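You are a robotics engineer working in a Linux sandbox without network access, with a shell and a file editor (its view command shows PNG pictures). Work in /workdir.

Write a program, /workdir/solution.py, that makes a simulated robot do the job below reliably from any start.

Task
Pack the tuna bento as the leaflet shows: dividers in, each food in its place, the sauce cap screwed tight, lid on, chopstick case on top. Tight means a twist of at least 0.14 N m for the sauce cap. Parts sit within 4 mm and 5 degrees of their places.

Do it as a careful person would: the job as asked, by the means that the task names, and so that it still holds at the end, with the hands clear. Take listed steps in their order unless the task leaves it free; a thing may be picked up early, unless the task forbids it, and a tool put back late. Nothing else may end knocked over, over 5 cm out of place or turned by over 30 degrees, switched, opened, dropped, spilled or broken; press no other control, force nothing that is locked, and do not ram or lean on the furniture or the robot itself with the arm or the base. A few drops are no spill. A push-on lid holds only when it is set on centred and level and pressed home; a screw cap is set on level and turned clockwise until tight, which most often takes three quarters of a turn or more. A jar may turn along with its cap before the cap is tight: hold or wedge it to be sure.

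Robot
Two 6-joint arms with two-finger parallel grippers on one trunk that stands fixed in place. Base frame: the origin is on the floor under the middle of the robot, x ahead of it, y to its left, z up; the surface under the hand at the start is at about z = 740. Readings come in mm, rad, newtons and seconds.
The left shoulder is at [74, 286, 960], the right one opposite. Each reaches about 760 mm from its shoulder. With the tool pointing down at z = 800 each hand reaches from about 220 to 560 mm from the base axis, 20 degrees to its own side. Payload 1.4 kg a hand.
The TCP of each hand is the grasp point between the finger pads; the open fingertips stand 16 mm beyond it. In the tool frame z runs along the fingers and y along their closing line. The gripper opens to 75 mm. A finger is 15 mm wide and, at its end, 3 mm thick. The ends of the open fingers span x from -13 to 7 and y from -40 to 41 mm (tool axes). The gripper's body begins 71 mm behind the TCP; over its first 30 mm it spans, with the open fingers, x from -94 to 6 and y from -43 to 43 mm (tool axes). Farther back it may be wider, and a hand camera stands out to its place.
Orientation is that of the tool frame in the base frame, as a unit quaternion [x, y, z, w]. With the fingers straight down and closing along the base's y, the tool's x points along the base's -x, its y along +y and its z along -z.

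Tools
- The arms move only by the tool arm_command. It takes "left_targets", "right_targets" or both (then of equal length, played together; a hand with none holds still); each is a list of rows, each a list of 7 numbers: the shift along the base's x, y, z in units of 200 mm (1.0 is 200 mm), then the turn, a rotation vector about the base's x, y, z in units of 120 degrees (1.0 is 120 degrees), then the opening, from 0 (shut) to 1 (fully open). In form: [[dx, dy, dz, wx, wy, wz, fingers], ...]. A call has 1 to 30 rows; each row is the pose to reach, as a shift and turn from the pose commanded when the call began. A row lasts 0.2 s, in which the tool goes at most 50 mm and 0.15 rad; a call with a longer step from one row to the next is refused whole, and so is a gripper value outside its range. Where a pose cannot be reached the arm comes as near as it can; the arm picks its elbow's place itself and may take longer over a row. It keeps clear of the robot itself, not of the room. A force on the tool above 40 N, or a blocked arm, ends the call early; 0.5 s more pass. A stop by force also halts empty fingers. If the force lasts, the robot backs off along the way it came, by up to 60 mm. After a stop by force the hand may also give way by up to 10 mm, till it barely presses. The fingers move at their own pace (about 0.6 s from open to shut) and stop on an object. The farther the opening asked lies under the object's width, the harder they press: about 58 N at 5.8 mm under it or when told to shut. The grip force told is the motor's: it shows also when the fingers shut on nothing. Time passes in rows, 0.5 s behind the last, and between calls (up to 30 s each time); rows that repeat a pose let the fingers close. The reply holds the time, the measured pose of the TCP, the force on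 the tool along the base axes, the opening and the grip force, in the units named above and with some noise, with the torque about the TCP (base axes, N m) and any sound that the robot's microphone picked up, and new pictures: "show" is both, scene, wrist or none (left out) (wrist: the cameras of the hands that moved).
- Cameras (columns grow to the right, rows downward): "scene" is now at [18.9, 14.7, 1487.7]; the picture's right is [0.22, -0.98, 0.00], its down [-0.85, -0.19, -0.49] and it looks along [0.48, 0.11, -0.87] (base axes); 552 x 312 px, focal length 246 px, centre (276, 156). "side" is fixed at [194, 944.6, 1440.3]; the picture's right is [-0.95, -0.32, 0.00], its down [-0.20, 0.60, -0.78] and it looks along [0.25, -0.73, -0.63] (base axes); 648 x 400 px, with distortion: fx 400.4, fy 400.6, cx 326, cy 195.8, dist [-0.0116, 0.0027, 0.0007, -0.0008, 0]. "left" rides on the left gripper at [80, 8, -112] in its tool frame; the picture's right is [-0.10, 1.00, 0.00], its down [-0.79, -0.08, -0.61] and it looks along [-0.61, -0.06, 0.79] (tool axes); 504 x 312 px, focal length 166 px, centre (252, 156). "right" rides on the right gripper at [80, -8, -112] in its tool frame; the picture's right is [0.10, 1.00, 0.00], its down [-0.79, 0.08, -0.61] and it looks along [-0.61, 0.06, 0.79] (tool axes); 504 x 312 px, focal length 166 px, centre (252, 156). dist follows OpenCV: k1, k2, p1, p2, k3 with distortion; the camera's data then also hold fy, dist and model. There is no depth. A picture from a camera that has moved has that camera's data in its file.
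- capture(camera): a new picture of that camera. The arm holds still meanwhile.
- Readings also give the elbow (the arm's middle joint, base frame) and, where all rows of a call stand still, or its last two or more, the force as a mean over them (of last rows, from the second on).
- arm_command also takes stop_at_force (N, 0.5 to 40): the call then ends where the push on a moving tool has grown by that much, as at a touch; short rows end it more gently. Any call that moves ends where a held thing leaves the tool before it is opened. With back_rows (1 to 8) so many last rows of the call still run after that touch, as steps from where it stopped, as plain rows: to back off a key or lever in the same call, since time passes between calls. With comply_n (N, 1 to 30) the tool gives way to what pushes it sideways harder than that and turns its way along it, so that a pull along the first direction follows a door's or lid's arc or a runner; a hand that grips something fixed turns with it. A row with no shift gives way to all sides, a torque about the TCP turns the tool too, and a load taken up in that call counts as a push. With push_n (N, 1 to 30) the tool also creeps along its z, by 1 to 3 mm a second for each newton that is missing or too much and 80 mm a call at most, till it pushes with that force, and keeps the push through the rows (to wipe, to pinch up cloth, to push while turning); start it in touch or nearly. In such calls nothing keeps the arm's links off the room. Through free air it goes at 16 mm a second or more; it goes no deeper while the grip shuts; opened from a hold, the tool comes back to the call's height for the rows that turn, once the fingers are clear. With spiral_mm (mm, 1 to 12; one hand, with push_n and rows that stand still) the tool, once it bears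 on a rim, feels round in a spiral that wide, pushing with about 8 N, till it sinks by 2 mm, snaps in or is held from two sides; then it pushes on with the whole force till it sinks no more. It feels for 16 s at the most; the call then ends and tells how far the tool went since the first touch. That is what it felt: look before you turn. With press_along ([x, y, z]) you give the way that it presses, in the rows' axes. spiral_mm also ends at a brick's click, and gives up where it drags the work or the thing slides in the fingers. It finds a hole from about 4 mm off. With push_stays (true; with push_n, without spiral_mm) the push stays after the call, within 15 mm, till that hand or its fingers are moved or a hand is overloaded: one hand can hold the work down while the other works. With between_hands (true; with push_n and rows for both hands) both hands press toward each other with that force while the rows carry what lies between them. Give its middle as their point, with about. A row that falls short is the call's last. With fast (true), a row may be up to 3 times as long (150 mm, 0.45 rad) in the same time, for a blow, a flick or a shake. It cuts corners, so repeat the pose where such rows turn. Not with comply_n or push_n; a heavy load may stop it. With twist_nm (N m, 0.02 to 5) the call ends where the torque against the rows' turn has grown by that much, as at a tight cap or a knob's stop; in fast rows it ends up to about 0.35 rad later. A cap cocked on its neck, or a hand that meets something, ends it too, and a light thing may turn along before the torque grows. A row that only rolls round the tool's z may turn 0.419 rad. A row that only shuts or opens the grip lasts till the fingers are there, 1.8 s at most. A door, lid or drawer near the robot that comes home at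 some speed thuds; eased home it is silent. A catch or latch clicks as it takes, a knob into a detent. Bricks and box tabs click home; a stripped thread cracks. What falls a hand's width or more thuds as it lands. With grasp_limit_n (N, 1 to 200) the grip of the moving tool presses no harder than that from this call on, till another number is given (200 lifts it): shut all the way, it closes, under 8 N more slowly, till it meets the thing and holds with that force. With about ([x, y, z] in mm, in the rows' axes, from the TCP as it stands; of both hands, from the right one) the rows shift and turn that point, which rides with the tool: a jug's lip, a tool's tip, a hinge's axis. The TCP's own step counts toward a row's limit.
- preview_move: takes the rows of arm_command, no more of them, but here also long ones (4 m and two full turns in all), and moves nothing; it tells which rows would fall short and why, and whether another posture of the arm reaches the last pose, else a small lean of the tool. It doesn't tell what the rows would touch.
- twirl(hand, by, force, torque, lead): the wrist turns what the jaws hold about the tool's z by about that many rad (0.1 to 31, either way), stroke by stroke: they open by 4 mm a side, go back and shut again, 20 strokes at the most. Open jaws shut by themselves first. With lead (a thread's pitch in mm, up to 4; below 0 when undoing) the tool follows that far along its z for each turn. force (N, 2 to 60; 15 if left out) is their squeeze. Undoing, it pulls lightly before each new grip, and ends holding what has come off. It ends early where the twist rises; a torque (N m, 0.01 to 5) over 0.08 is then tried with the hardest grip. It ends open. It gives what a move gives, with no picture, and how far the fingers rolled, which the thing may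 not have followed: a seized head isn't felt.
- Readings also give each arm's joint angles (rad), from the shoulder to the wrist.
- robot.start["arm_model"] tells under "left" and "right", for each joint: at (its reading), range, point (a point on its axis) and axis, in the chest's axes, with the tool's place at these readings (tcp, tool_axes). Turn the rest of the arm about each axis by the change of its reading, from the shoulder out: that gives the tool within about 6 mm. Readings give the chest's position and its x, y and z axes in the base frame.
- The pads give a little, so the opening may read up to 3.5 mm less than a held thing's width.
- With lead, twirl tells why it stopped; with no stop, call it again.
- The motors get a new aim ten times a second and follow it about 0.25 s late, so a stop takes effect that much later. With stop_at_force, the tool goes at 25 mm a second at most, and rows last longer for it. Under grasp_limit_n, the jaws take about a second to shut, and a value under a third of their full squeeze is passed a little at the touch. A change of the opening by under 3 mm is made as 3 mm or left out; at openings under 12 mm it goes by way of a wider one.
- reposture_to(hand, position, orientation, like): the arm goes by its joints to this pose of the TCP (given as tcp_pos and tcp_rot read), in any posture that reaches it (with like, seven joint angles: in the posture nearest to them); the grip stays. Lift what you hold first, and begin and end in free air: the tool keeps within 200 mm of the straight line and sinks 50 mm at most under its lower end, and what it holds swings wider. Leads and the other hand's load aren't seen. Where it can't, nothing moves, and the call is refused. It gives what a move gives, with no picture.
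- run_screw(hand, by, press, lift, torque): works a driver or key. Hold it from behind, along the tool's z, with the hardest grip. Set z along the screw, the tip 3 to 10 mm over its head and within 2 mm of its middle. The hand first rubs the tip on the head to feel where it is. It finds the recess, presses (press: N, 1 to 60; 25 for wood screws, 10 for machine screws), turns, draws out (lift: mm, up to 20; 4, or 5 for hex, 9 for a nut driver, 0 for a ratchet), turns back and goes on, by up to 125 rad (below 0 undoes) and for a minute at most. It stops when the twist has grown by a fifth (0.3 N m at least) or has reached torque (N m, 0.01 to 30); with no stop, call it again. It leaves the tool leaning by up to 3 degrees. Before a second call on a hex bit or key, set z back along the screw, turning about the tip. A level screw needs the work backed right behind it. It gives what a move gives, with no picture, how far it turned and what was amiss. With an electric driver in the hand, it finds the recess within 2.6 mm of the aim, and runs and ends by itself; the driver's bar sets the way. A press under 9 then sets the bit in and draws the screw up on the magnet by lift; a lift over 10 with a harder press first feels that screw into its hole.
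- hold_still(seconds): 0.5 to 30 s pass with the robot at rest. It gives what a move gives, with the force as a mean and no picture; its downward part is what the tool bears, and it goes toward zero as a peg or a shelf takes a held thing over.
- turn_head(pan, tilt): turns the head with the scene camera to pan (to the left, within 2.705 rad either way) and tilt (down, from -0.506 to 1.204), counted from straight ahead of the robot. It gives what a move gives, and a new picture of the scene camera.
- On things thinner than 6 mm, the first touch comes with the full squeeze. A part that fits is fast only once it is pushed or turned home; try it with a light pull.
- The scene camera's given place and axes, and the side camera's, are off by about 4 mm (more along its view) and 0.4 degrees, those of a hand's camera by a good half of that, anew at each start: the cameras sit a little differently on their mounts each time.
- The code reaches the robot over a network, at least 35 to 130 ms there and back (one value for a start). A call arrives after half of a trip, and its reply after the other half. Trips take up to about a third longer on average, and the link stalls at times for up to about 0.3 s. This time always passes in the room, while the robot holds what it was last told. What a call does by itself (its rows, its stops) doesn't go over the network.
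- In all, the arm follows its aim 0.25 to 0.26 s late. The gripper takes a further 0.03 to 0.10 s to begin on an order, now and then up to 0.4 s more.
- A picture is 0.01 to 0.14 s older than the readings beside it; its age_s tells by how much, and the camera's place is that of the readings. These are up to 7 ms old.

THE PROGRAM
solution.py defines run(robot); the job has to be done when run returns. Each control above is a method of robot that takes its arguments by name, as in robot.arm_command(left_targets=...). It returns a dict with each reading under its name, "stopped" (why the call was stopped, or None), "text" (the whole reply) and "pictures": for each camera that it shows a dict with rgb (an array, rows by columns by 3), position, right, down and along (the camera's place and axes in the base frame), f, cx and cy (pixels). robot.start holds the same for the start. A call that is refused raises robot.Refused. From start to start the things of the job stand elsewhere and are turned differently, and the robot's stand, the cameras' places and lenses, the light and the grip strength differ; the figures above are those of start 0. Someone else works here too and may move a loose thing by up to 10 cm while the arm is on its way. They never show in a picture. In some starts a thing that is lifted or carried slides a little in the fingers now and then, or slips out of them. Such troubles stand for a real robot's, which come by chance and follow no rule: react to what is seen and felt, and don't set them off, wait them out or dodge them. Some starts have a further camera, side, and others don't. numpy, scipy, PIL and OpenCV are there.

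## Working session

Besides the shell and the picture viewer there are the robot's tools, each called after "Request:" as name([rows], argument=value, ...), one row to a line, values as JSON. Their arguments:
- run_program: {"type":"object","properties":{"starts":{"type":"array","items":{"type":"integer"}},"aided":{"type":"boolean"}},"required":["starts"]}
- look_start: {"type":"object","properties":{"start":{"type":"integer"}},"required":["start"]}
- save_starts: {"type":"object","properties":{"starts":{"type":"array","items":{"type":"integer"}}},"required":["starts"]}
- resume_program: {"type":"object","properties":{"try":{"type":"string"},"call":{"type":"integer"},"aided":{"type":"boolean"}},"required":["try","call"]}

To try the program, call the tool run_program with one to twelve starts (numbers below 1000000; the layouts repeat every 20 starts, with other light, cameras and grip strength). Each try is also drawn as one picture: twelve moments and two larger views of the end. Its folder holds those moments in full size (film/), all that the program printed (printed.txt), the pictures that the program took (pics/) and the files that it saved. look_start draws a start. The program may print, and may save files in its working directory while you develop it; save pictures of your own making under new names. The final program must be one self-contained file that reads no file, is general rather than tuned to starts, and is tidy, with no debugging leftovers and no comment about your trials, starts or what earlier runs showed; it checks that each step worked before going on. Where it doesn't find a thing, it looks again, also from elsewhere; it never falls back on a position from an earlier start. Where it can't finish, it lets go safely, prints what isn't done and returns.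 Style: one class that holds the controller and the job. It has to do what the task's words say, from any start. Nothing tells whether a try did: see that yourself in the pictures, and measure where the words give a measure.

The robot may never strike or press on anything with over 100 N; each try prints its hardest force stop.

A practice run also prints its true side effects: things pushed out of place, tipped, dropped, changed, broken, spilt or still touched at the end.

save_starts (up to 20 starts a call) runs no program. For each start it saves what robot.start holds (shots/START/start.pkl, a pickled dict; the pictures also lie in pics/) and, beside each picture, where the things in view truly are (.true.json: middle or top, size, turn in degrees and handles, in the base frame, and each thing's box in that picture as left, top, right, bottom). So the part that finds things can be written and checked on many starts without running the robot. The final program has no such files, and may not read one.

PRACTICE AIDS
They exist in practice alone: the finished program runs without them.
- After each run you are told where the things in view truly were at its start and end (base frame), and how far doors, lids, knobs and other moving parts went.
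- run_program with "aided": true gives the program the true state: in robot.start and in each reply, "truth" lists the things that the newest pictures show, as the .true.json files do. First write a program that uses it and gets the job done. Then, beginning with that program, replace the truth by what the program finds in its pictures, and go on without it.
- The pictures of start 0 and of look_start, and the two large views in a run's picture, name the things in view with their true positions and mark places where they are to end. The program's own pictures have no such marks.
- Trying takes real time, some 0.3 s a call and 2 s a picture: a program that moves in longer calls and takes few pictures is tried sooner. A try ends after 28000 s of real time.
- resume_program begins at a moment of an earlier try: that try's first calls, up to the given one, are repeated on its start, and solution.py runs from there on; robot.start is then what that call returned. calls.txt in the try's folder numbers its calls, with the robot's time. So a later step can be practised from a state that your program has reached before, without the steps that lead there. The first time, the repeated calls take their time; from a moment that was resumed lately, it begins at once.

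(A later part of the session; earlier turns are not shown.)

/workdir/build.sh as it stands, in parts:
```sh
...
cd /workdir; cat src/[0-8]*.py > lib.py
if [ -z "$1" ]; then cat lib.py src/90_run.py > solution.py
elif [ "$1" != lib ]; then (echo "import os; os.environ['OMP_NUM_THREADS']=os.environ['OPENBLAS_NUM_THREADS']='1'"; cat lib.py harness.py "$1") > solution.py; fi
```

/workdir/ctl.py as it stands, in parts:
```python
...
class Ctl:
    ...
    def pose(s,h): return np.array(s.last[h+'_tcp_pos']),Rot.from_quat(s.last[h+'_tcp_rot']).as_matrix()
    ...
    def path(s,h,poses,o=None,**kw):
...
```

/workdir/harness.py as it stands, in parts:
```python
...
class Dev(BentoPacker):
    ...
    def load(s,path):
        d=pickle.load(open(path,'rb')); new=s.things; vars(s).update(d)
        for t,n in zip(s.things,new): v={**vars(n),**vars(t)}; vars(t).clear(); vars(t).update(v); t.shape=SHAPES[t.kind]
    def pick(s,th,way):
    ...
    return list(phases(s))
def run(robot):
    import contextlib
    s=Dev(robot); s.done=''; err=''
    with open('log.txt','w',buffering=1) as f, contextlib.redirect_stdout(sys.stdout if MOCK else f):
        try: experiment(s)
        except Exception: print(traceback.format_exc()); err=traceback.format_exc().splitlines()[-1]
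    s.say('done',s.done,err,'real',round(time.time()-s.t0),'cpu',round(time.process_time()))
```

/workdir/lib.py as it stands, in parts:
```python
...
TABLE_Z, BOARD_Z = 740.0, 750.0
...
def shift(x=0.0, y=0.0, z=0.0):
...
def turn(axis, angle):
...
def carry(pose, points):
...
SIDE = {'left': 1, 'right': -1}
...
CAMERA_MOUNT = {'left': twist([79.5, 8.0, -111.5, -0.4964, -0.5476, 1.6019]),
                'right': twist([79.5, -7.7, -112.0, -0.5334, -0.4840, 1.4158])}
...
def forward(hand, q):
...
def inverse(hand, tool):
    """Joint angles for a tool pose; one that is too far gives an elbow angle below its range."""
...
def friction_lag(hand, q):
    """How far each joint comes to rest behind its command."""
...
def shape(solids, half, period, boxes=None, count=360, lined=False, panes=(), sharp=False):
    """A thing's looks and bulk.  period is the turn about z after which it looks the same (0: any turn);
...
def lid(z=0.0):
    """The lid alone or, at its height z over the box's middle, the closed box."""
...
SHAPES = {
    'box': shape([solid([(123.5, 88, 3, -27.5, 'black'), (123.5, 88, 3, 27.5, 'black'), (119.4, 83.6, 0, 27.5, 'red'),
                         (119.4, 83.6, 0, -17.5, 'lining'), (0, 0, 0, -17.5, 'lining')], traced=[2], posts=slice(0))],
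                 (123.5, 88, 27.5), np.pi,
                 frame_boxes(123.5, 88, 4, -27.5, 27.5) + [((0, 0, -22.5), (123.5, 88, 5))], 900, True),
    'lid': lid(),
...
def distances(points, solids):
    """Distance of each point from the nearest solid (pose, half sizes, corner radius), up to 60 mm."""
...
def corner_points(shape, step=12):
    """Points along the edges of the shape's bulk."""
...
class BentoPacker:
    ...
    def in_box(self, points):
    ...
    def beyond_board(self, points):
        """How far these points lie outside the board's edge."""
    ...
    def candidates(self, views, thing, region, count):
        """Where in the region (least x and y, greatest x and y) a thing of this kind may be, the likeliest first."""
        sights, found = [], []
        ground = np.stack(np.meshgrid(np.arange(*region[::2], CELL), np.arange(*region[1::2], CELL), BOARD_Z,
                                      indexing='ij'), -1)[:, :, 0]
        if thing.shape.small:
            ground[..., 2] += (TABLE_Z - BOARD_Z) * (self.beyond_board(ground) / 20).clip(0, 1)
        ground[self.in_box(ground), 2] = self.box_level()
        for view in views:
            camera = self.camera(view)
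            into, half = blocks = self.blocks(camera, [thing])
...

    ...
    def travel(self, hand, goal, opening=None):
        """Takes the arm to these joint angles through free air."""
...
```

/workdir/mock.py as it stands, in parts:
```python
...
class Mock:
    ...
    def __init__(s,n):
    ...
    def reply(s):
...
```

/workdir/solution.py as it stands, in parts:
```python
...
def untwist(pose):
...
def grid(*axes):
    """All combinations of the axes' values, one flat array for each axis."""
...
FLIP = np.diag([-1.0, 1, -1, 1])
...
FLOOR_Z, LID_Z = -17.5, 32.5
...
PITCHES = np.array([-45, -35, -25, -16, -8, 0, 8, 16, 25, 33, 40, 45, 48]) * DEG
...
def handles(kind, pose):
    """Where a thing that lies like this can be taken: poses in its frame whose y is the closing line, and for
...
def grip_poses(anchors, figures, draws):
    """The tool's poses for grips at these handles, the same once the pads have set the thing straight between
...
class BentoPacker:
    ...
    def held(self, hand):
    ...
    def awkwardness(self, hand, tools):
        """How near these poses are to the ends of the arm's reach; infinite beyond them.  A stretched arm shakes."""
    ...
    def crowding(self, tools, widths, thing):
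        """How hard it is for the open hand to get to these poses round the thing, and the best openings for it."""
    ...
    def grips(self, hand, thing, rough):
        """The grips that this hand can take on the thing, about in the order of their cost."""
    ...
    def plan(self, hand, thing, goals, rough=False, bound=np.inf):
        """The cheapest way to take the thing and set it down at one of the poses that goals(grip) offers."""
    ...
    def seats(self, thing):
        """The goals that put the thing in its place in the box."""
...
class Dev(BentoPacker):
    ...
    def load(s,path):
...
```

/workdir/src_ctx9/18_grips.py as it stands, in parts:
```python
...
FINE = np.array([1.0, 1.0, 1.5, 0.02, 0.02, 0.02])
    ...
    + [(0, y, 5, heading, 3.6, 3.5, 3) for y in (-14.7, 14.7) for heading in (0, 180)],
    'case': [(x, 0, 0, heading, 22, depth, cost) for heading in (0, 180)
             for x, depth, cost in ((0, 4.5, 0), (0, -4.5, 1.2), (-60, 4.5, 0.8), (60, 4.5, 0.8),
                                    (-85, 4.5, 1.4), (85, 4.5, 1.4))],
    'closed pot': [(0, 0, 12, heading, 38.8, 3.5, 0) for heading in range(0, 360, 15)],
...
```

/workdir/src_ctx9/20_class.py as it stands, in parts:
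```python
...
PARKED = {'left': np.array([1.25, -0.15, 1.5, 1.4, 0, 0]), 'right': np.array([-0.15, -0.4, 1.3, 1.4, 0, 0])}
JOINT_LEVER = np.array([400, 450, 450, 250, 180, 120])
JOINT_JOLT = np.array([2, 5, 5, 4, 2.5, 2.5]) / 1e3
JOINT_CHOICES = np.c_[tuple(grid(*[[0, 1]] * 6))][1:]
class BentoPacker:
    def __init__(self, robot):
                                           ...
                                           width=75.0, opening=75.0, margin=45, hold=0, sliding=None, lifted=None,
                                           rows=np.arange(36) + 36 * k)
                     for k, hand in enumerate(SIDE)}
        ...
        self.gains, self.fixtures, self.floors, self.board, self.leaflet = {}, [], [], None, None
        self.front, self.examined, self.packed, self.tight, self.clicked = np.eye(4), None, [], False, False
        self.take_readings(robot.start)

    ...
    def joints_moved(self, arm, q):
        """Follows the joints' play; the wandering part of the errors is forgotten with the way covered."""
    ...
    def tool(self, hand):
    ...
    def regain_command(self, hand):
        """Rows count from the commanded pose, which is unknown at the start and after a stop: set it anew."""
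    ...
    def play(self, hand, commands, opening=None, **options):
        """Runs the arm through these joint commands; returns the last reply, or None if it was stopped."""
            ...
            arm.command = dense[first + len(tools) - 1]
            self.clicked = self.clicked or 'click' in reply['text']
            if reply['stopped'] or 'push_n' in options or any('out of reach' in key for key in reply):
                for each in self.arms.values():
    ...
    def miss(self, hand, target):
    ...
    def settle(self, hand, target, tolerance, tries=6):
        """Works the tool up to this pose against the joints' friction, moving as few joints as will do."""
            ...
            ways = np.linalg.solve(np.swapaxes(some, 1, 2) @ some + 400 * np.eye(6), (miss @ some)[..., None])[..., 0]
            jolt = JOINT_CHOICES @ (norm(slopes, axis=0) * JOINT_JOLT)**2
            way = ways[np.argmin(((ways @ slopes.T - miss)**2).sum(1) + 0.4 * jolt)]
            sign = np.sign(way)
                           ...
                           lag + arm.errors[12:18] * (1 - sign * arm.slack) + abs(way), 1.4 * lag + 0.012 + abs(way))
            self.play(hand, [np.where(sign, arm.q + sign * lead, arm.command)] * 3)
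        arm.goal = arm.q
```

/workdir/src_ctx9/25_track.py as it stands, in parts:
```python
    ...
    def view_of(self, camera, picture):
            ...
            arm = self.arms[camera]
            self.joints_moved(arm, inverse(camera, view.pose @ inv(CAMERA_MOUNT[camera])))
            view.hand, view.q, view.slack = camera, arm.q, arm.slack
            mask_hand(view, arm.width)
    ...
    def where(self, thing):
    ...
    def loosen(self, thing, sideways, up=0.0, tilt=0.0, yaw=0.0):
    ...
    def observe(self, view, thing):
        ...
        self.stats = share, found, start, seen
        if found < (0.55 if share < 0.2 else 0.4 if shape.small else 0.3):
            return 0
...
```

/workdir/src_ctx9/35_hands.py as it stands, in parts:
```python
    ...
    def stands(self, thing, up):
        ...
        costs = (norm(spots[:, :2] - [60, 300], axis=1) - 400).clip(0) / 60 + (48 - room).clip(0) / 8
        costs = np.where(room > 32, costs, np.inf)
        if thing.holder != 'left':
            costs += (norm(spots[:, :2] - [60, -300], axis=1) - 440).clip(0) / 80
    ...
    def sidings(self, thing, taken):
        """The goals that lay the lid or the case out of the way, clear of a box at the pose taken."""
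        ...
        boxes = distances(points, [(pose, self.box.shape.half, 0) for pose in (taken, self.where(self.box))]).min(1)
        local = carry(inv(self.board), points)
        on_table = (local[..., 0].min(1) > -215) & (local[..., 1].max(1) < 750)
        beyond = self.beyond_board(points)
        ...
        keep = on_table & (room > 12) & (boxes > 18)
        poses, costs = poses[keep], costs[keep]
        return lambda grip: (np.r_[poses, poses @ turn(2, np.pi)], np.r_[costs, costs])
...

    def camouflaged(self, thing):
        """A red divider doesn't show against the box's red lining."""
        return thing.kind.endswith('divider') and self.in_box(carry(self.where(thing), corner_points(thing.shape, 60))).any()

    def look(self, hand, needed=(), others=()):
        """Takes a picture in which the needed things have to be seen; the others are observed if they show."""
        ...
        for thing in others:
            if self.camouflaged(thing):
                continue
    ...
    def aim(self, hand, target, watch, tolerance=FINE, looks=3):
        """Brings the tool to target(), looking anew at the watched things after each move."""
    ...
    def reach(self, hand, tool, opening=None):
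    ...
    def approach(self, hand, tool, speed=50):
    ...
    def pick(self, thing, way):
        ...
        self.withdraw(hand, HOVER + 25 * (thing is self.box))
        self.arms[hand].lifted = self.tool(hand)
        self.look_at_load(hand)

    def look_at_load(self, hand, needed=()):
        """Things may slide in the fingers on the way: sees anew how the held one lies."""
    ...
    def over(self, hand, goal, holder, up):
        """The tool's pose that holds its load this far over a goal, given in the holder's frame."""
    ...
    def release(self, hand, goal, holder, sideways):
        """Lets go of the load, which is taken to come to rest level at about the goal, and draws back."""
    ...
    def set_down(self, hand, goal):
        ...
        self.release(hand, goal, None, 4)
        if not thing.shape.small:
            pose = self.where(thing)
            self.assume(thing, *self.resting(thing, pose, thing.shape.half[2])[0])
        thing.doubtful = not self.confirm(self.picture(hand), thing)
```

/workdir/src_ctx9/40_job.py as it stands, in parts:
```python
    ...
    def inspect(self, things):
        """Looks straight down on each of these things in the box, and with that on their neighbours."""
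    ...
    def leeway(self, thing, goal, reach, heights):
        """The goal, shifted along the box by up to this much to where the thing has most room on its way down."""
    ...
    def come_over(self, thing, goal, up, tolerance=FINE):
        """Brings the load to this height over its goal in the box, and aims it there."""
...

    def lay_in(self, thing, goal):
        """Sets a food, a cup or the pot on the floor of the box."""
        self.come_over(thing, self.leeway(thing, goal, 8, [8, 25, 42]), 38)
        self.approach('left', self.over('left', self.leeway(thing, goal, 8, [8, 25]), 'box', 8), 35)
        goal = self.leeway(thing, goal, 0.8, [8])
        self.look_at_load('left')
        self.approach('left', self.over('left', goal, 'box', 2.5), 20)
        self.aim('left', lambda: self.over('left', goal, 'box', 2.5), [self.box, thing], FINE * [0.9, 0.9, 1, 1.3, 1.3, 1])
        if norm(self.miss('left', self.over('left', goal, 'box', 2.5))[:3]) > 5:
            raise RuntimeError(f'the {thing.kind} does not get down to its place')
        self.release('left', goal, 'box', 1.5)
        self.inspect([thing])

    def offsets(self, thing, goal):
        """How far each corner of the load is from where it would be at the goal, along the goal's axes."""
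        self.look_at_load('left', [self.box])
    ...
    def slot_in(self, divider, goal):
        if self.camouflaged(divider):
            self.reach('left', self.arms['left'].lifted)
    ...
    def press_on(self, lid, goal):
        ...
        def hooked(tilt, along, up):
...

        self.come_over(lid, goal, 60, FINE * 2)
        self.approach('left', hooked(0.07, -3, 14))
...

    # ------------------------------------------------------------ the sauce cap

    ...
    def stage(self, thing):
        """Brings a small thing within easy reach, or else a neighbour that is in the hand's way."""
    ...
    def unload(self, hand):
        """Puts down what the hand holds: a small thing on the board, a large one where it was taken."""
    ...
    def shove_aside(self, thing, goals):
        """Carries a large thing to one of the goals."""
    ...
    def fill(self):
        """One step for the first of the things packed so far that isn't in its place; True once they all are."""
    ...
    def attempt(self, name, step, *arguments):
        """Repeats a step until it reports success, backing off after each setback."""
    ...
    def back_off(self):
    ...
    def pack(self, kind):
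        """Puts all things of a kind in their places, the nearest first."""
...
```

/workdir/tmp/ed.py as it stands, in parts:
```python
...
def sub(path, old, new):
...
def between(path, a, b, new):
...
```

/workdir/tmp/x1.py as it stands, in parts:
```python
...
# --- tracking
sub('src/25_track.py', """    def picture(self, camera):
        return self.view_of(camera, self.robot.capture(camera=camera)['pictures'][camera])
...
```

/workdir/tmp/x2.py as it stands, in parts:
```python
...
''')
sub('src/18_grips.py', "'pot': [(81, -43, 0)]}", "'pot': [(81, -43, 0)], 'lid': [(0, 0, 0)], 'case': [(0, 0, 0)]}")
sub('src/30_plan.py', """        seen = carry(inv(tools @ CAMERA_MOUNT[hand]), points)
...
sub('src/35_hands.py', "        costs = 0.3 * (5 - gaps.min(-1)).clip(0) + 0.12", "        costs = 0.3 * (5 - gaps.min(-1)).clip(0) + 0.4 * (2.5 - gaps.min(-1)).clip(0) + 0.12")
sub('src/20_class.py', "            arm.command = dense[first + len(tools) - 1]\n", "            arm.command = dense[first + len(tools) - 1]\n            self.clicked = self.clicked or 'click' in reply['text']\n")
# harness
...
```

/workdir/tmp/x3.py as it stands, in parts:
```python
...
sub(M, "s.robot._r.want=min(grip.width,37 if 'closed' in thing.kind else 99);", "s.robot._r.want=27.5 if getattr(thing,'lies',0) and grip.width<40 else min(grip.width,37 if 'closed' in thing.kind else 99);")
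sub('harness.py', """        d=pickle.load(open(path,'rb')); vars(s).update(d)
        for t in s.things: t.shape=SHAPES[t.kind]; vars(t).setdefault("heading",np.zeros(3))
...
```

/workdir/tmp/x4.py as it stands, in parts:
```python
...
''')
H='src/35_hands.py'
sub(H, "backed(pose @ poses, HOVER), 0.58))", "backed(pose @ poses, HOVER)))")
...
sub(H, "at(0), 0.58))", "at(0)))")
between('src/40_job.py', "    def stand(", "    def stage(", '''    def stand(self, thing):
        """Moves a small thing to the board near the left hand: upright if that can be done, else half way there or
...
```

View /workdir/tmp/a.png

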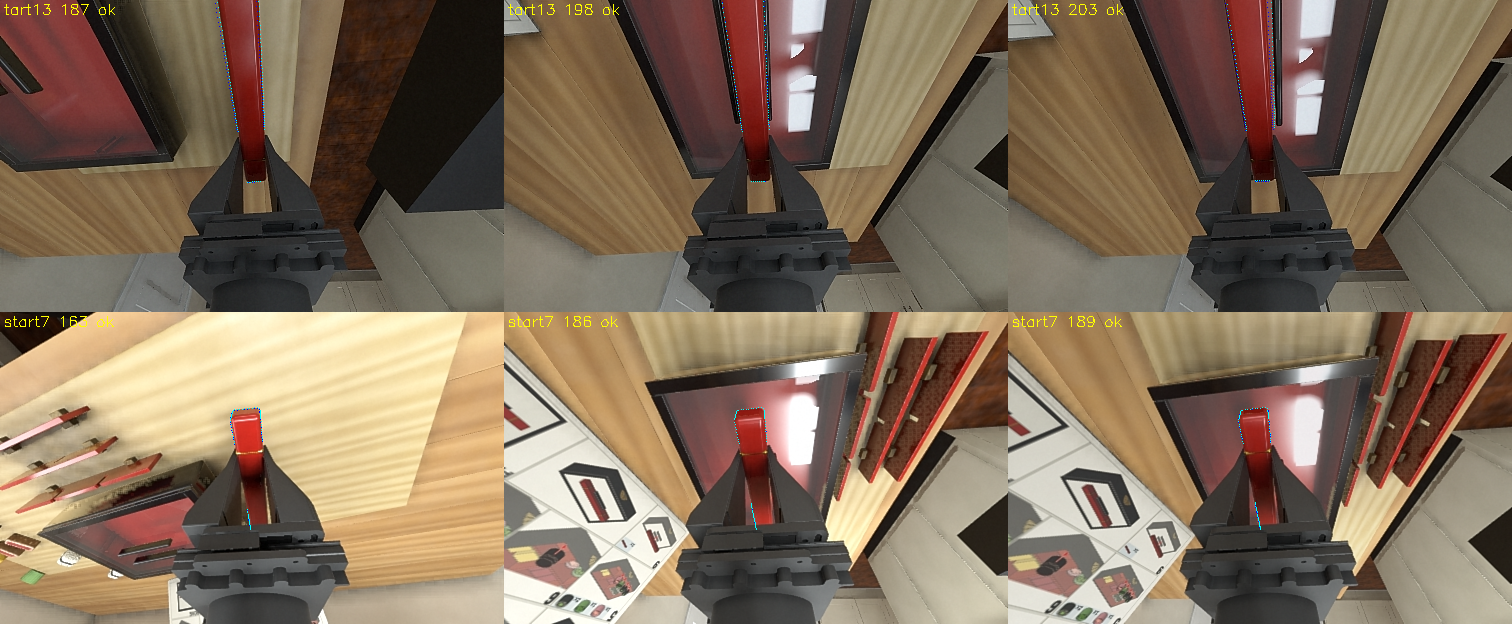

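```bash
cd /workdir && cat > tmp/y1.py <<'E'
from ed import *
# 1 held small things: trust the grasp
sub('src/35_hands.py','''    def camouflaged(self, thing):
        """A red divider doesn't show against the box's red lining."""
        return thing.kind.endswith('divider') and self.in_box(carry(self.where(thing), corner_points(thing.shape, 60))).any()
''','''    def obscure(self, thing, hand):
        """A red divider doesn't show against the box's red lining, and the fingers hide too much of a food that they hold."""
        if thing.kind.endswith('divider'):
            return self.in_box(carry(self.where(thing), corner_points(thing.shape, 60))).any()
        return thing.holder == hand and thing.shape.small and thing.kind not in ('cap', 'closed pot')
''')
sub('src/35_hands.py','if self.camouflaged(thing):','if self.obscure(thing, hand):')
sub('src/40_job.py','if self.camouflaged(divider):',"if self.obscure(divider, 'left'):")
sub('src/35_hands.py','''        self.arms[hand].lifted = self.tool(hand)
        self.look_at_load(hand)
''','''        self.arms[hand].lifted = self.tool(hand)
        if not self.obscure(thing, hand):
            self.look_at_load(hand)
''')
between('src/40_job.py','    def lay_in(','    def offsets(','''    def lay_in(self, thing, goal):
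        """Sets a food, a cup or the pot on the floor of the box."""
        self.come_over(thing, self.leeway(thing, goal, 8, [8, 25, 42]), 40, FINE * [1, 1, 2, 1.5, 1.5, 1])
        self.approach('left', self.over('left', self.leeway(thing, goal, 8, [8, 25]), 'box', 9), 35)
        goal = self.leeway(thing, goal, 0.8, [8])
        self.look('left', others=[self.box])
        low = lambda: self.over('left', goal, 'box', 2.5)
        self.approach('left', low(), 20)
        self.aim('left', low, [self.box], FINE * [0.9, 0.9, 1.5, 1.3, 1.3, 1])
        if norm(self.miss('left', low())[:3]) > 5:
            raise RuntimeError(f'the {thing.kind} does not get down to its place')
        self.release('left', goal, 'box', 2)
        self.inspect([thing])

''')
# 2 stiction
sub('src/20_class.py','''            jolt = JOINT_CHOICES @ (norm(slopes, axis=0) * JOINT_JOLT)**2
''','''            jolt = (JOINT_CHOICES * (norm(slopes, axis=0) * JOINT_JOLT[(ways > 0) * 1, np.arange(6)])**2).sum(1)
''')
sub('src/20_class.py',"JOINT_JOLT = np.array([2, 5, 5, 4, 2.5, 2.5]) / 1e3","# How far a joint may jump as it breaks loose, backward and forward.\nJOINT_JOLT = np.array([[2, 9, 5, 4, 2.5, 2.5], [2, 5, 5, 4, 2.5, 2.5]]) / 1e3")
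sub('src/20_class.py','''            self.play(hand, [np.where(sign, arm.q + sign * lead, arm.command)] * 3)
        arm.goal = arm.q
''','''            self.play(hand, [np.where(sign, arm.q + sign * lead, arm.command)] * 3)
        self.relax(hand)

    def relax(self, hand):
        """Takes the strain off joints that stick far behind their command, lest they jump later."""
        arm = self.arms[hand]
        lag = friction_lag(hand, arm.q)
        if arm.command is not None and (abs(arm.command - arm.q) > 1.15 * lag).any():
            self.play(hand, [np.clip(arm.command, arm.q - 0.7 * lag, arm.q + 0.7 * lag)])
        arm.goal = arm.q
''')
sub('src/20_class.py',"            self.clicked = self.clicked or 'click' in reply['text']\n","")
sub('src/20_class.py',"self.front, self.examined, self.packed, self.tight, self.clicked = np.eye(4), None, [], False, False","self.front, self.examined, self.packed, self.tight = np.eye(4), None, [], False")
# 3 picture offset
sub('src/20_class.py',"rows=np.arange(36) + 36 * k)","gaps=[], rows=np.arange(36) + 36 * k)")
sub('src/25_track.py','''            self.joints_moved(arm, inverse(camera, view.pose @ inv(CAMERA_MOUNT[camera])))
''','''            tool = view.pose @ inv(CAMERA_MOUNT[camera])
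            arm.gaps.append((forward(camera, arm.q) - tool)[:3, 3])
            self.joints_moved(arm, inverse(camera, shift(*np.median(arm.gaps[-41:], 0)) @ tool))
''')
# 4 lid
sub('src/25_track.py',"        if found < (0.55 if share < 0.2 else 0.4 if shape.small else 0.3):","        veiled = thing is self.box and self.lid.holder == view.hand\n        if found < (0.16 if veiled else 0.55 if share < 0.2 else 0.4 if shape.small else 0.3):")
between('src/40_job.py',"        self.come_over(lid, goal, 60, FINE * 2)","    # ------------------------------------------------------------ the sauce cap",'''        self.reach('left', self.over('left', goal @ shift(-80 * np.sign(lid.pose[0, 0])), 'box', 62))
        self.look_at_load('left', [self.box])
        self.come_over(lid, goal, 55, FINE * 2)
        self.approach('left', hooked(0.07, -3, 14))
        self.settle('left', hooked(0.07, -3, 14), FINE * [0.8, 0.8, 1, 0.5, 0.4, 0.4])
        for step in ((0.07, -3, -1), (0.07, 4, -1), (0, 4, -2), (0, 0, -6)):
            self.approach('left', hooked(*step), 15)
        self.play('left', [self.arms['left'].command] * 25, push_n=28, press_along=[0, 0, -1])
        self.regain_command('left')
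        if (inv(self.where(self.box) @ goal) @ self.where(lid))[2, 3] > 2.5:
            raise RuntimeError('the lid does not go home')
        self.release('left', goal, 'box', 1)
        for thing in self.things:
            if thing.holder == 'box':
                thing.pose, thing.holder = None, None
        self.box.kind, self.box.shape, self.packed = 'closed box', SHAPES['closed box'], []
        self.loosen(self.box, 3, 0, 0, 0.02)
        self.look('left', [self.box])

    def lay_on(self, case, goal):
        """One long edge of the case goes in between the rails first, and leans on one of them while the rest follows."""
        def rolled(angle, aside, up):
            return self.over('left', goal @ shift(0, 11 + aside, -9) @ turn(0, -angle) @ shift(0, -11, 9), 'box', up)

        self.come_over(case, goal, 26, FINE * 2)
        self.approach('left', rolled(0.25, -3.5, 17), 30)
        self.aim('left', lambda: rolled(0.25, -3.5, 17), [self.box], FINE * [1, 1.2, 1.2, 1.5, 0.7, 0.7], 2)
        for step in ((0.25, -3.5, 6.5), (0.25, 3, 6.5), (0, 3, 5), (0, 0, 1)):
            self.approach('left', rolled(*step), 15)
        if self.offsets(case, goal)[:, 2].mean() > 6:
            raise RuntimeError('the case does not go in between the rails')
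        self.release('left', goal, 'box', 1.5)
        self.inspect([case])

''')
sub('src/18_grips.py','''    'case': [(x, 0, 0, heading, 22, depth, cost) for heading in (0, 180)
             for x, depth, cost in ((0, 4.5, 0), (0, -4.5, 1.2), (-60, 4.5, 0.8), (60, 4.5, 0.8),
                                    (-85, 4.5, 1.4), (85, 4.5, 1.4))],''','''    'case': [(side * x, 0, 0, heading, 22, 4, cost) for side, heading in ((1, 0), (-1, 180))
             for x, cost in ((0, 0), (60, 0.5), (85, 1.4), (-60, 1.7), (-85, 2.4))],''')
# 5 sidings, staging of large things
between('src/35_hands.py',"        local = carry(inv(self.board), points)\n","        poses, costs = poses[keep], costs[keep]",'''        local, beyond = carry(inv(self.board), points), self.beyond_board(points)
        on_table = (beyond.min(1) > 8) & (local[..., 0].min(1) > -190) & (local[..., 1].max(1) < 750)
        on_board = (self.beyond_board(poses[:, :3, 3]) < -45) & (local[..., 0].min(1) > -175)
        costs = (35 - np.minimum(room, boxes)).clip(0) / 15 + 1.0 * (on_board & (beyond.max(1) > 0))
        poses[on_table, 2, 3] += TABLE_Z - BOARD_Z
        keep = (on_table | on_board) & (room > 12) & (boxes > 18)
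''')
sub('src/40_job.py','''        if not thing.shape.small:
            thing.doubtful = thing.holder not in SIDE
            raise RuntimeError(f'the {thing.kind} cannot be taken to its place')
        return self.stage(thing)
''','''        if thing.shape.small:
            return self.stage(thing)
        return self.shove_aside(thing, self.sidings(thing, self.where(self.box)))
''')
# 6 staging spots
sub('src/35_hands.py','''        costs = np.where(room > 32, costs, np.inf)
''','''        costs += (75 - distances(spots, [(self.where(self.box), self.box.shape.half + [20, 20, 0], 0)]) - 20).clip(0) / 10
        costs = np.where(room > 32, costs, np.inf)
''')
sub('src/35_hands.py',"(75 - distances(spots, [(self.where(self.box), self.box.shape.half + [20, 20, 0], 0)]) - 20).clip(0) / 10","(55 - distances(spots, [(self.where(self.box), self.box.shape.half + 20, 0)])).clip(0) / 10")
# 8 the job
open('src/40_job.py','a').write('''

    def steps(self):
        """The leaflet's steps, each with what it achieves."""
        def packing(*kinds):
            return lambda: [self.pack(kind) for kind in kinds]

        return [('finding the things', self.survey),
                ('setting the box ready', lambda: self.attempt('moving the box', self.place_box)),
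                ('fitting the dividers', packing('long divider', 'short divider')),
                ('finding the front of the box', lambda: self.attempt('looking for the fan', self.face_fan)),
                ('filling the back row', packing('tuna', 'omelette', 'rice ball')),
                ('filling the front row', packing('ginger cup', 'bean cup', 'roll', 'pot')),
                ('screwing the cap tight', lambda: self.attempt('sealing the pot', self.seal_pot)),
                ('checking the filling', lambda: self.attempt('checking the filling', self.check_over)),
                ('pressing the lid on', packing('lid')),
                ('laying the chopstick case on top', packing('case'))]

    def clear_hands(self):
        """Puts down whatever is held and takes both hands away from the work."""
        for hand in SIDE:
            with suppress(RuntimeError, self.robot.Refused):
                self.unload(hand)
            with suppress(RuntimeError, self.robot.Refused):
                self.back_off()
                self.travel(hand, PARKED[hand], 75)

    def work(self):
        steps = self.steps()
        try:
            while steps:
                steps[0][1]()
                steps.pop(0)
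            print('The bento is packed.')
        except Exception as trouble:
            print(f'Giving up: {trouble}. Not done: ' + '; '.join(name for name, _ in steps) + '.')
        self.clear_hands()
''')
open('src/90_run.py','w').write('''

def run(robot):
    BentoPacker(robot).work()
''')
sub('harness.py',"for t,n in zip(s.things,new):","for a in s.arms.values(): vars(a).setdefault('gaps',[])\n        for t,n in zip(s.things,new):")
E
cd tmp && python y1.py && cd .. && tail -c 300 src/40_job.py | head -3; grep -n "return self.fill()" -A4 src/40_job.py; cat mock.py | head -70
```

```text
     try:
            while steps:
                steps[0][1]()
398:        return self.fill()
399-
400-
401-    def steps(self):
402-        """The leaflet's steps, each with what it achieves."""
"""kinematic mock: python mock.py START...  (runs solution.py with vision stubbed)"""
import os,sys,pickle,json,time; os.environ['OMP_NUM_THREADS']=os.environ['OPENBLAS_NUM_THREADS']='1'
sys.path.insert(0,'/workdir'); os.makedirs('/workdir/tmp/mock',exist_ok=True); os.chdir('/workdir/tmp/mock')
import solution as S; from solution import *
class Mock:
    class Refused(Exception): pass
    def __init__(s,n):
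        s.start=pickle.load(open(f'/workdir/shots/{n}/start.pkl','rb')); s.t=0; s.n=n
        s.start['truth']=pickle.load(open('/workdir/tmp/truths.pkl','rb'))[n]
        p=S.BentoPacker(SimpleNamespace(start=s.start)); s.cmd={h:a.q.copy() for h,a in p.arms.items()}; s.q={h:q.copy() for h,q in s.cmd.items()}; s.w={h:75. for h in SIDE}; s.want=0
    def reply(s):
        r=dict(t=s.t,stopped=None,pictures={},text='')
        for h,q in s.q.items():
            k=SIDE[h]; r[h+'_joint angles']=[-k*q[0],q[1],0,q[2],q[3],k*q[4]+np.pi/2,k*q[5]]; r[h+'_tcp_pos']=forward(h,q)[:3,3]; r[h+'_width']=s.w[h]; r[h+'_ft_force']=[0,0,0]; r[h+'_torque']=[0,0,0]
        return r
    def reposture_to(s,hand,position,orientation):
        T=shift(*position); T[:3,:3]=Rotation.from_quat(orientation).as_matrix(); s.cmd[hand]=inverse(hand,T); s.t+=.8; return s.reply()
    def arm_command(s,**kw):
        for h in SIDE:
            rows=np.array(kw.get(h+'_targets',[]))
            if len(rows):
                T0=forward(h,s.cmd[h]); prev=T0; s.t+=.2*len(rows)+.6
                for r in rows:
                    T=twist(np.r_[0,0,0,r[3:6]*120*DEG])@T0; T[:3,3]=T0[:3,3]+r[:3]*200; d=untwist(inv(prev)@T); prev=T
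                    assert norm(d[:3])<=50 and norm(d[3:])<=.15,d
                    q=s.cmd[h]=inverse(h,T); q=q+JOINT_SINK; lag=friction_lag(h,q); s.q[h]=np.clip(s.q[h],q-lag,q+lag)
                    assert joint_margin(q)>-.03,('out of reach',h,q)
                s.w[h]=r[6]*75 or s.want
        return s.reply()
    def capture(s,camera): s.t+=.3; return dict(pictures={camera:None})
    def turn_head(s,**k): return s.reply()
    def twirl(s,**k): return s.reply()
    def hold_still(s,**k): return s.reply()
S.MOCK=True
S.Dev.view_of=lambda s,c,p:SimpleNamespace(hand=c,q=s.arms[c].q,slack=s.arms[c].slack,n=0)
S.Dev.observe=lambda s,v,t,*a,**k:True
S.Dev.shown=lambda s,v,t:0
def look_for(s,thing,*a): thing.doubtful=False; return True
S.Dev.look_for=look_for
_f=S.Dev.face_fan
S.Dev.face_fan=lambda s:True
S.Dev.twist_tight=lambda s,t:True
_g=S.Dev.grasp
def grasp(s,hand,thing,grip): s.robot._r.want=27.5 if getattr(thing,'lies',0) and grip.width<40 else min(grip.width,37 if 'closed' in thing.kind else 99); return _g(s,hand,thing,grip)
S.Dev.grasp=grasp
def survey(s):
    n=s.robot._r.n; arms=s.arms; s.load(f'/workdir/runs/{"023" if n<10 else "024"}_start{n}/survey.state'); s.arms=arms
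    for a in arms.values(): a.margin=15
    for h in SIDE: s.arms[h].errors[:]=0
    T=s.robot.start['truth']; off=s.dividers[0].pose[:3,3]-[t for t in T if t['name']=='long divider'][0]['centre']; off[2]=0
    for th in s.things[1:3]+s.things[6:]:
        if th.pose is None: th.pose=shift(430,-300,767.8)@turn(1,np.pi/2)
        th.pose=shift(*-off)@th.pose; th.tumbled=False
    keep={id(t):t.pose for t in s.things}; s.from_truth(); s.set_room(s.dividers[0].pose@turn(2,np.pi/2))
    s.pot.pose=shift(*s.pot.pose[:2,3],767.8 if n in(11,18) else 764.5)@turn(1,np.pi/2*(n in(11,18)))
    for th in s.things[6:17]:
        t=min(s.truth(th.kind),key=lambda t:norm(t['centre']-th.pose[:3,3])); b=s.beyond_board(th.pose[:3,3]); out=unit(s.beyond_board(th.pose[:3,3]+np.eye(3))-b)
        if t['tilt']==90 and th.kind=='rice ball': continue
        if t['tilt']==90 and th.kind=='tuna': th.pose=th.pose@turn(1,np.pi/2)
        elif t['tilt']: th.pose[:3,:3]=Rotation.from_rotvec(t['tilt']*DEG*np.cross([0,0,1],out)).as_matrix()@th.pose[:3,:3]
    for th in s.things:
        if th.kind=='rice ball' and s.beyond_board(th.pose[:3,3])>-14:
            a=th.pose[:3,0]@s.outward(th.pose[:3,3]); th.ambiguous=abs(a)>.45; th.pose=th.pose@turn(2,np.pi*(a<0)); th.lies=min(s.truth(th.kind),key=lambda t:norm(t['centre']-th.pose[:3,3]))['tilt']==90
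    for h in SIDE: s.park(h)
S.Dev.survey=survey
if __name__=='__main__':
    for n in sys.argv[1:]:
        t0=time.time(); m=Mock(int(n)); print('== start',n); S.run(m); print(f'   sim {m.t:.0f} s, cpu {time.time()-t0:.0f} s')
```

```bash
cd /workdir && python - <<'E'
s=open('src/40_job.py').read().replace("        return self.fill()\n\n\n    def steps","        return self.fill()\n\n    def steps"); open('src/40_job.py','w').write(s)
E
./build.sh exp/j1.py && python mock.py 0 3 4 2>&1 | grep -v "see\|state saved\|grasp miss\|release\|height\|SITS" | cut -c1-200 | grep -i "==  *start\|PICK \(case\|lid\|box\)\|done\|sim\|error\|setback\|:" | head -60
cat > tmp/k4.py <<'E'
import sys; sys.path.insert(0,'/workdir'); import os; os.chdir('/workdir/tmp')
from solution import *
s=Dev.__new__(Dev); BentoPacker.__init__(s,SimpleNamespace(start=pickle.load(open('/workdir/shots/4/start.pkl','rb')))); s.load('/workdir/runs/030_start4/lid.state')
c=s.case; print(s.where(c),s.board[:3,3]); c.place=shift(z=LID_Z-1+9)
for g in islice(s.grips('left',c,True),8): print(g.cost,g.least,untwist(g.held@FLIP)*U)
w=s.plan('left',c,s.seats(c),True); print(w and w.cost)
w=s.plan('left',c,s.sidings(c,s.where(s.box)),True); print(w and (w.cost,w.goal))
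P=s.where(c); an,fig=handles('case',P); rows,pitch=grid(np.arange(len(an)),PITCHES); poses,held,least=grip_poses(an[rows],fig[rows],np.c_[pitch,np.zeros((len(rows),4))])
print(s.awkwardness('left',P@poses).reshape(len(an),-1)); print(s.crowding(P@poses,22,c)[0].reshape(len(an),-1))
E
python tmp/k4.py
```

```text
== start 0
[4] t=10 PICK lid left [427. 489. 761.] tilt 0 tool tilt 0 askew 0 open 53/33 cost 0.0/0.0 -> [350.6 655.  751. ] yaw 90 tilt 0
[20] t=35 PICK case left [478.5 269.2 758.7] tilt 1 tool tilt 1 askew 0 open 42/22 cost 0.2/0.2 -> [335.6 370.  759. ] yaw 105 tilt 0
[36] t=61 PICK box left [547.  22. 775.] tilt 0 tool tilt 16 askew 0 open 25/5 cost 0.3/0.3 -> [515.6 295.  777.5] yaw -90 tilt 0
[713] t=1278 PICK lid left [350.6 655.  751. ] tilt 0 tool tilt 0 askew 0 open 53/33 cost 0.0/0.1 -> [515.5 295.1 810. ] yaw 90 tilt 0
[739] t=1327 PICK case left [335.6 369.6 759. ] tilt 0 tool tilt 0 askew 0 open 42/22 cost 0.5/0.6 -> [515.5 295.1 818. ] yaw -90 tilt 0
placing the case: the left hand was stopped on its way
[754] t=1355 setback 1
placing the case: the left hand was stopped on its way
[758] t=1359 setback 2
placing the case: the left hand was stopped on its way
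[762] t=1363 setback 3
Traceback (most recent call last):
RuntimeError: the left hand was stopped on its way
During handling of the above exception, another exception occurred:
Traceback (most recent call last):
KeyError: 'too many setbacks'
[762] t=1363 done lid KeyError: 'too many setbacks' real 49 cpu 48
   sim 1364 s, cpu 49 s
== start 3
[4] t=9 PICK lid left [524. 598. 761.] tilt 0 tool tilt 35 askew 0 open 53/33 cost 0.7/1.0 -> [392.6 803.  751. ] yaw -90 tilt 0
box: the case cannot be moved
[21] t=36 setback 1
box: the case cannot be moved
[22] t=38 setback 2
box: the case cannot be moved
[22] t=38 setback 3
Traceback (most recent call last):
RuntimeError: the case cannot be moved
During handling of the above exception, another exception occurred:
Traceback (most recent call last):
KeyError: 'too many setbacks'
[22] t=38 done survey KeyError: 'too many setbacks' real 13 cpu 61
   sim 38 s, cpu 13 s
== start 4
[4] t=9 PICK lid left [344. 408. 761.] tilt 0 tool tilt 0 askew 0 open 53/33 cost 0.0/0.0 -> [300.6 605.  751. ] yaw 90 tilt 0
[20] t=33 PICK box left [470.  20. 777.] tilt 0 tool tilt 0 askew 0 open 25/5 cost 0.0/0.0 -> [465.6 305.  777.5] yaw -90 tilt 0
[664] t=1187 PICK lid left [300.6 604.9 751. ] tilt 0 tool tilt 0 askew 0 open 53/33 cost 0.0/0.0 -> [465.5 305.  810. ] yaw -90 tilt 0
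[691] t=1236 PICK case left [214.   97.  752.4] tilt 1 tool tilt 7 askew 7 open 30/22 cost 2.2/2.2 -> [390.6 590.  749. ] yaw -60 tilt 0
[708] t=1263 PICK case left [375.5 575.  749. ] tilt 0 tool tilt 0 askew 0 open 42/22 cost 0.5/0.5 -> [465.5 305.  818. ] yaw -90 tilt 0
[733] t=1305 done case  real 67 cpu 126
   sim 1305 s, cpu 67 s
[[ -0.   -1.    0.  216.1]
 [  1.   -0.    0.   98.7]
 [ -0.    0.    1.  749.3]
 [  0.    0.    0.    1. ]] [403.8  17.  745. ]
2.445535631934393 0.2691074092781429 [  2.6  -0.   12.    0.6  -0.  180. ]
2.358771573539618 0.2832218911620043 [  2.4  -0.   12.   -0.8   0.  180. ]
2.3315794368612783 0.28605914828735 [  2.5  -0.   12.    0.2  -0.  180. ]
2.329593188764595 0.2900195833451946 [  2.5  -0.   12.    0.3  -0.  180. ]
2.332187384167412 0.2903222793004158 [  2.4  -0.   12.   -0.4   0.  180. ]
2.3234024068307924 0.2926226992507567 [  2.5  -0.   12.   -0.3   0.  180. ]
2.3144912786026617 0.2934057526974025 [  2.5  -0.   12.   -0.    0.  180. ]
2.346596811200335 0.2936223152921541 [  2.4  -0.   12.   -1.    0.  180. ]
None
(np.float64(2.1908208411474406), array([[  0.5,   0.9,   0. , 401.1],
       [ -0.9,   0.5,   0. , 617. ],
       [  0. ,   0. ,   1. , 749. ],
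       [  0. ,   0. ,   0. ,   1. ]]))
[[inf inf inf inf inf inf inf inf inf inf inf inf inf]
 [inf inf inf inf inf inf inf inf inf inf inf 0.8 0.7]
 [inf inf inf inf inf inf 0.9 inf inf inf 0.8 0.6 0.5]
 [inf inf inf inf inf inf inf inf inf inf inf inf inf]
 [inf inf inf inf inf inf inf inf inf inf inf inf inf]
 [inf 0.7 0.2 0.  0.  0.  0.  0.  0.  0.  0.1 0.5 0.8]
 [0.6 0.1 0.  0.  0.  0.  0.  0.  0.  0.4 inf inf inf]
 [0.3 0.  0.  0.  0.  0.  0.  0.  0.  0.8 inf inf inf]
 [inf inf 0.7 0.4 0.  0.  0.  0.  0.  0.  0.  0.  0. ]
 [inf inf 0.9 0.6 0.3 0.  0.  0.  0.  0.  0.  0.  0. ]]
[[inf inf inf inf inf inf inf inf inf inf inf inf inf]
 [inf inf inf inf inf inf inf inf inf inf inf inf inf]
 [inf inf inf inf inf inf inf inf inf inf inf inf inf]
 [inf inf inf inf inf inf inf inf inf inf inf inf inf]
 [inf inf inf inf inf inf inf inf inf inf inf inf inf]
 [inf inf inf inf inf inf inf inf inf inf inf inf inf]
 [inf inf inf inf inf inf inf inf inf inf inf inf inf]
 [inf inf inf inf inf inf inf inf inf inf inf inf inf]
 [inf inf inf inf inf inf inf inf inf inf inf inf inf]
 [inf inf inf inf inf inf inf inf inf inf inf inf inf]]
```

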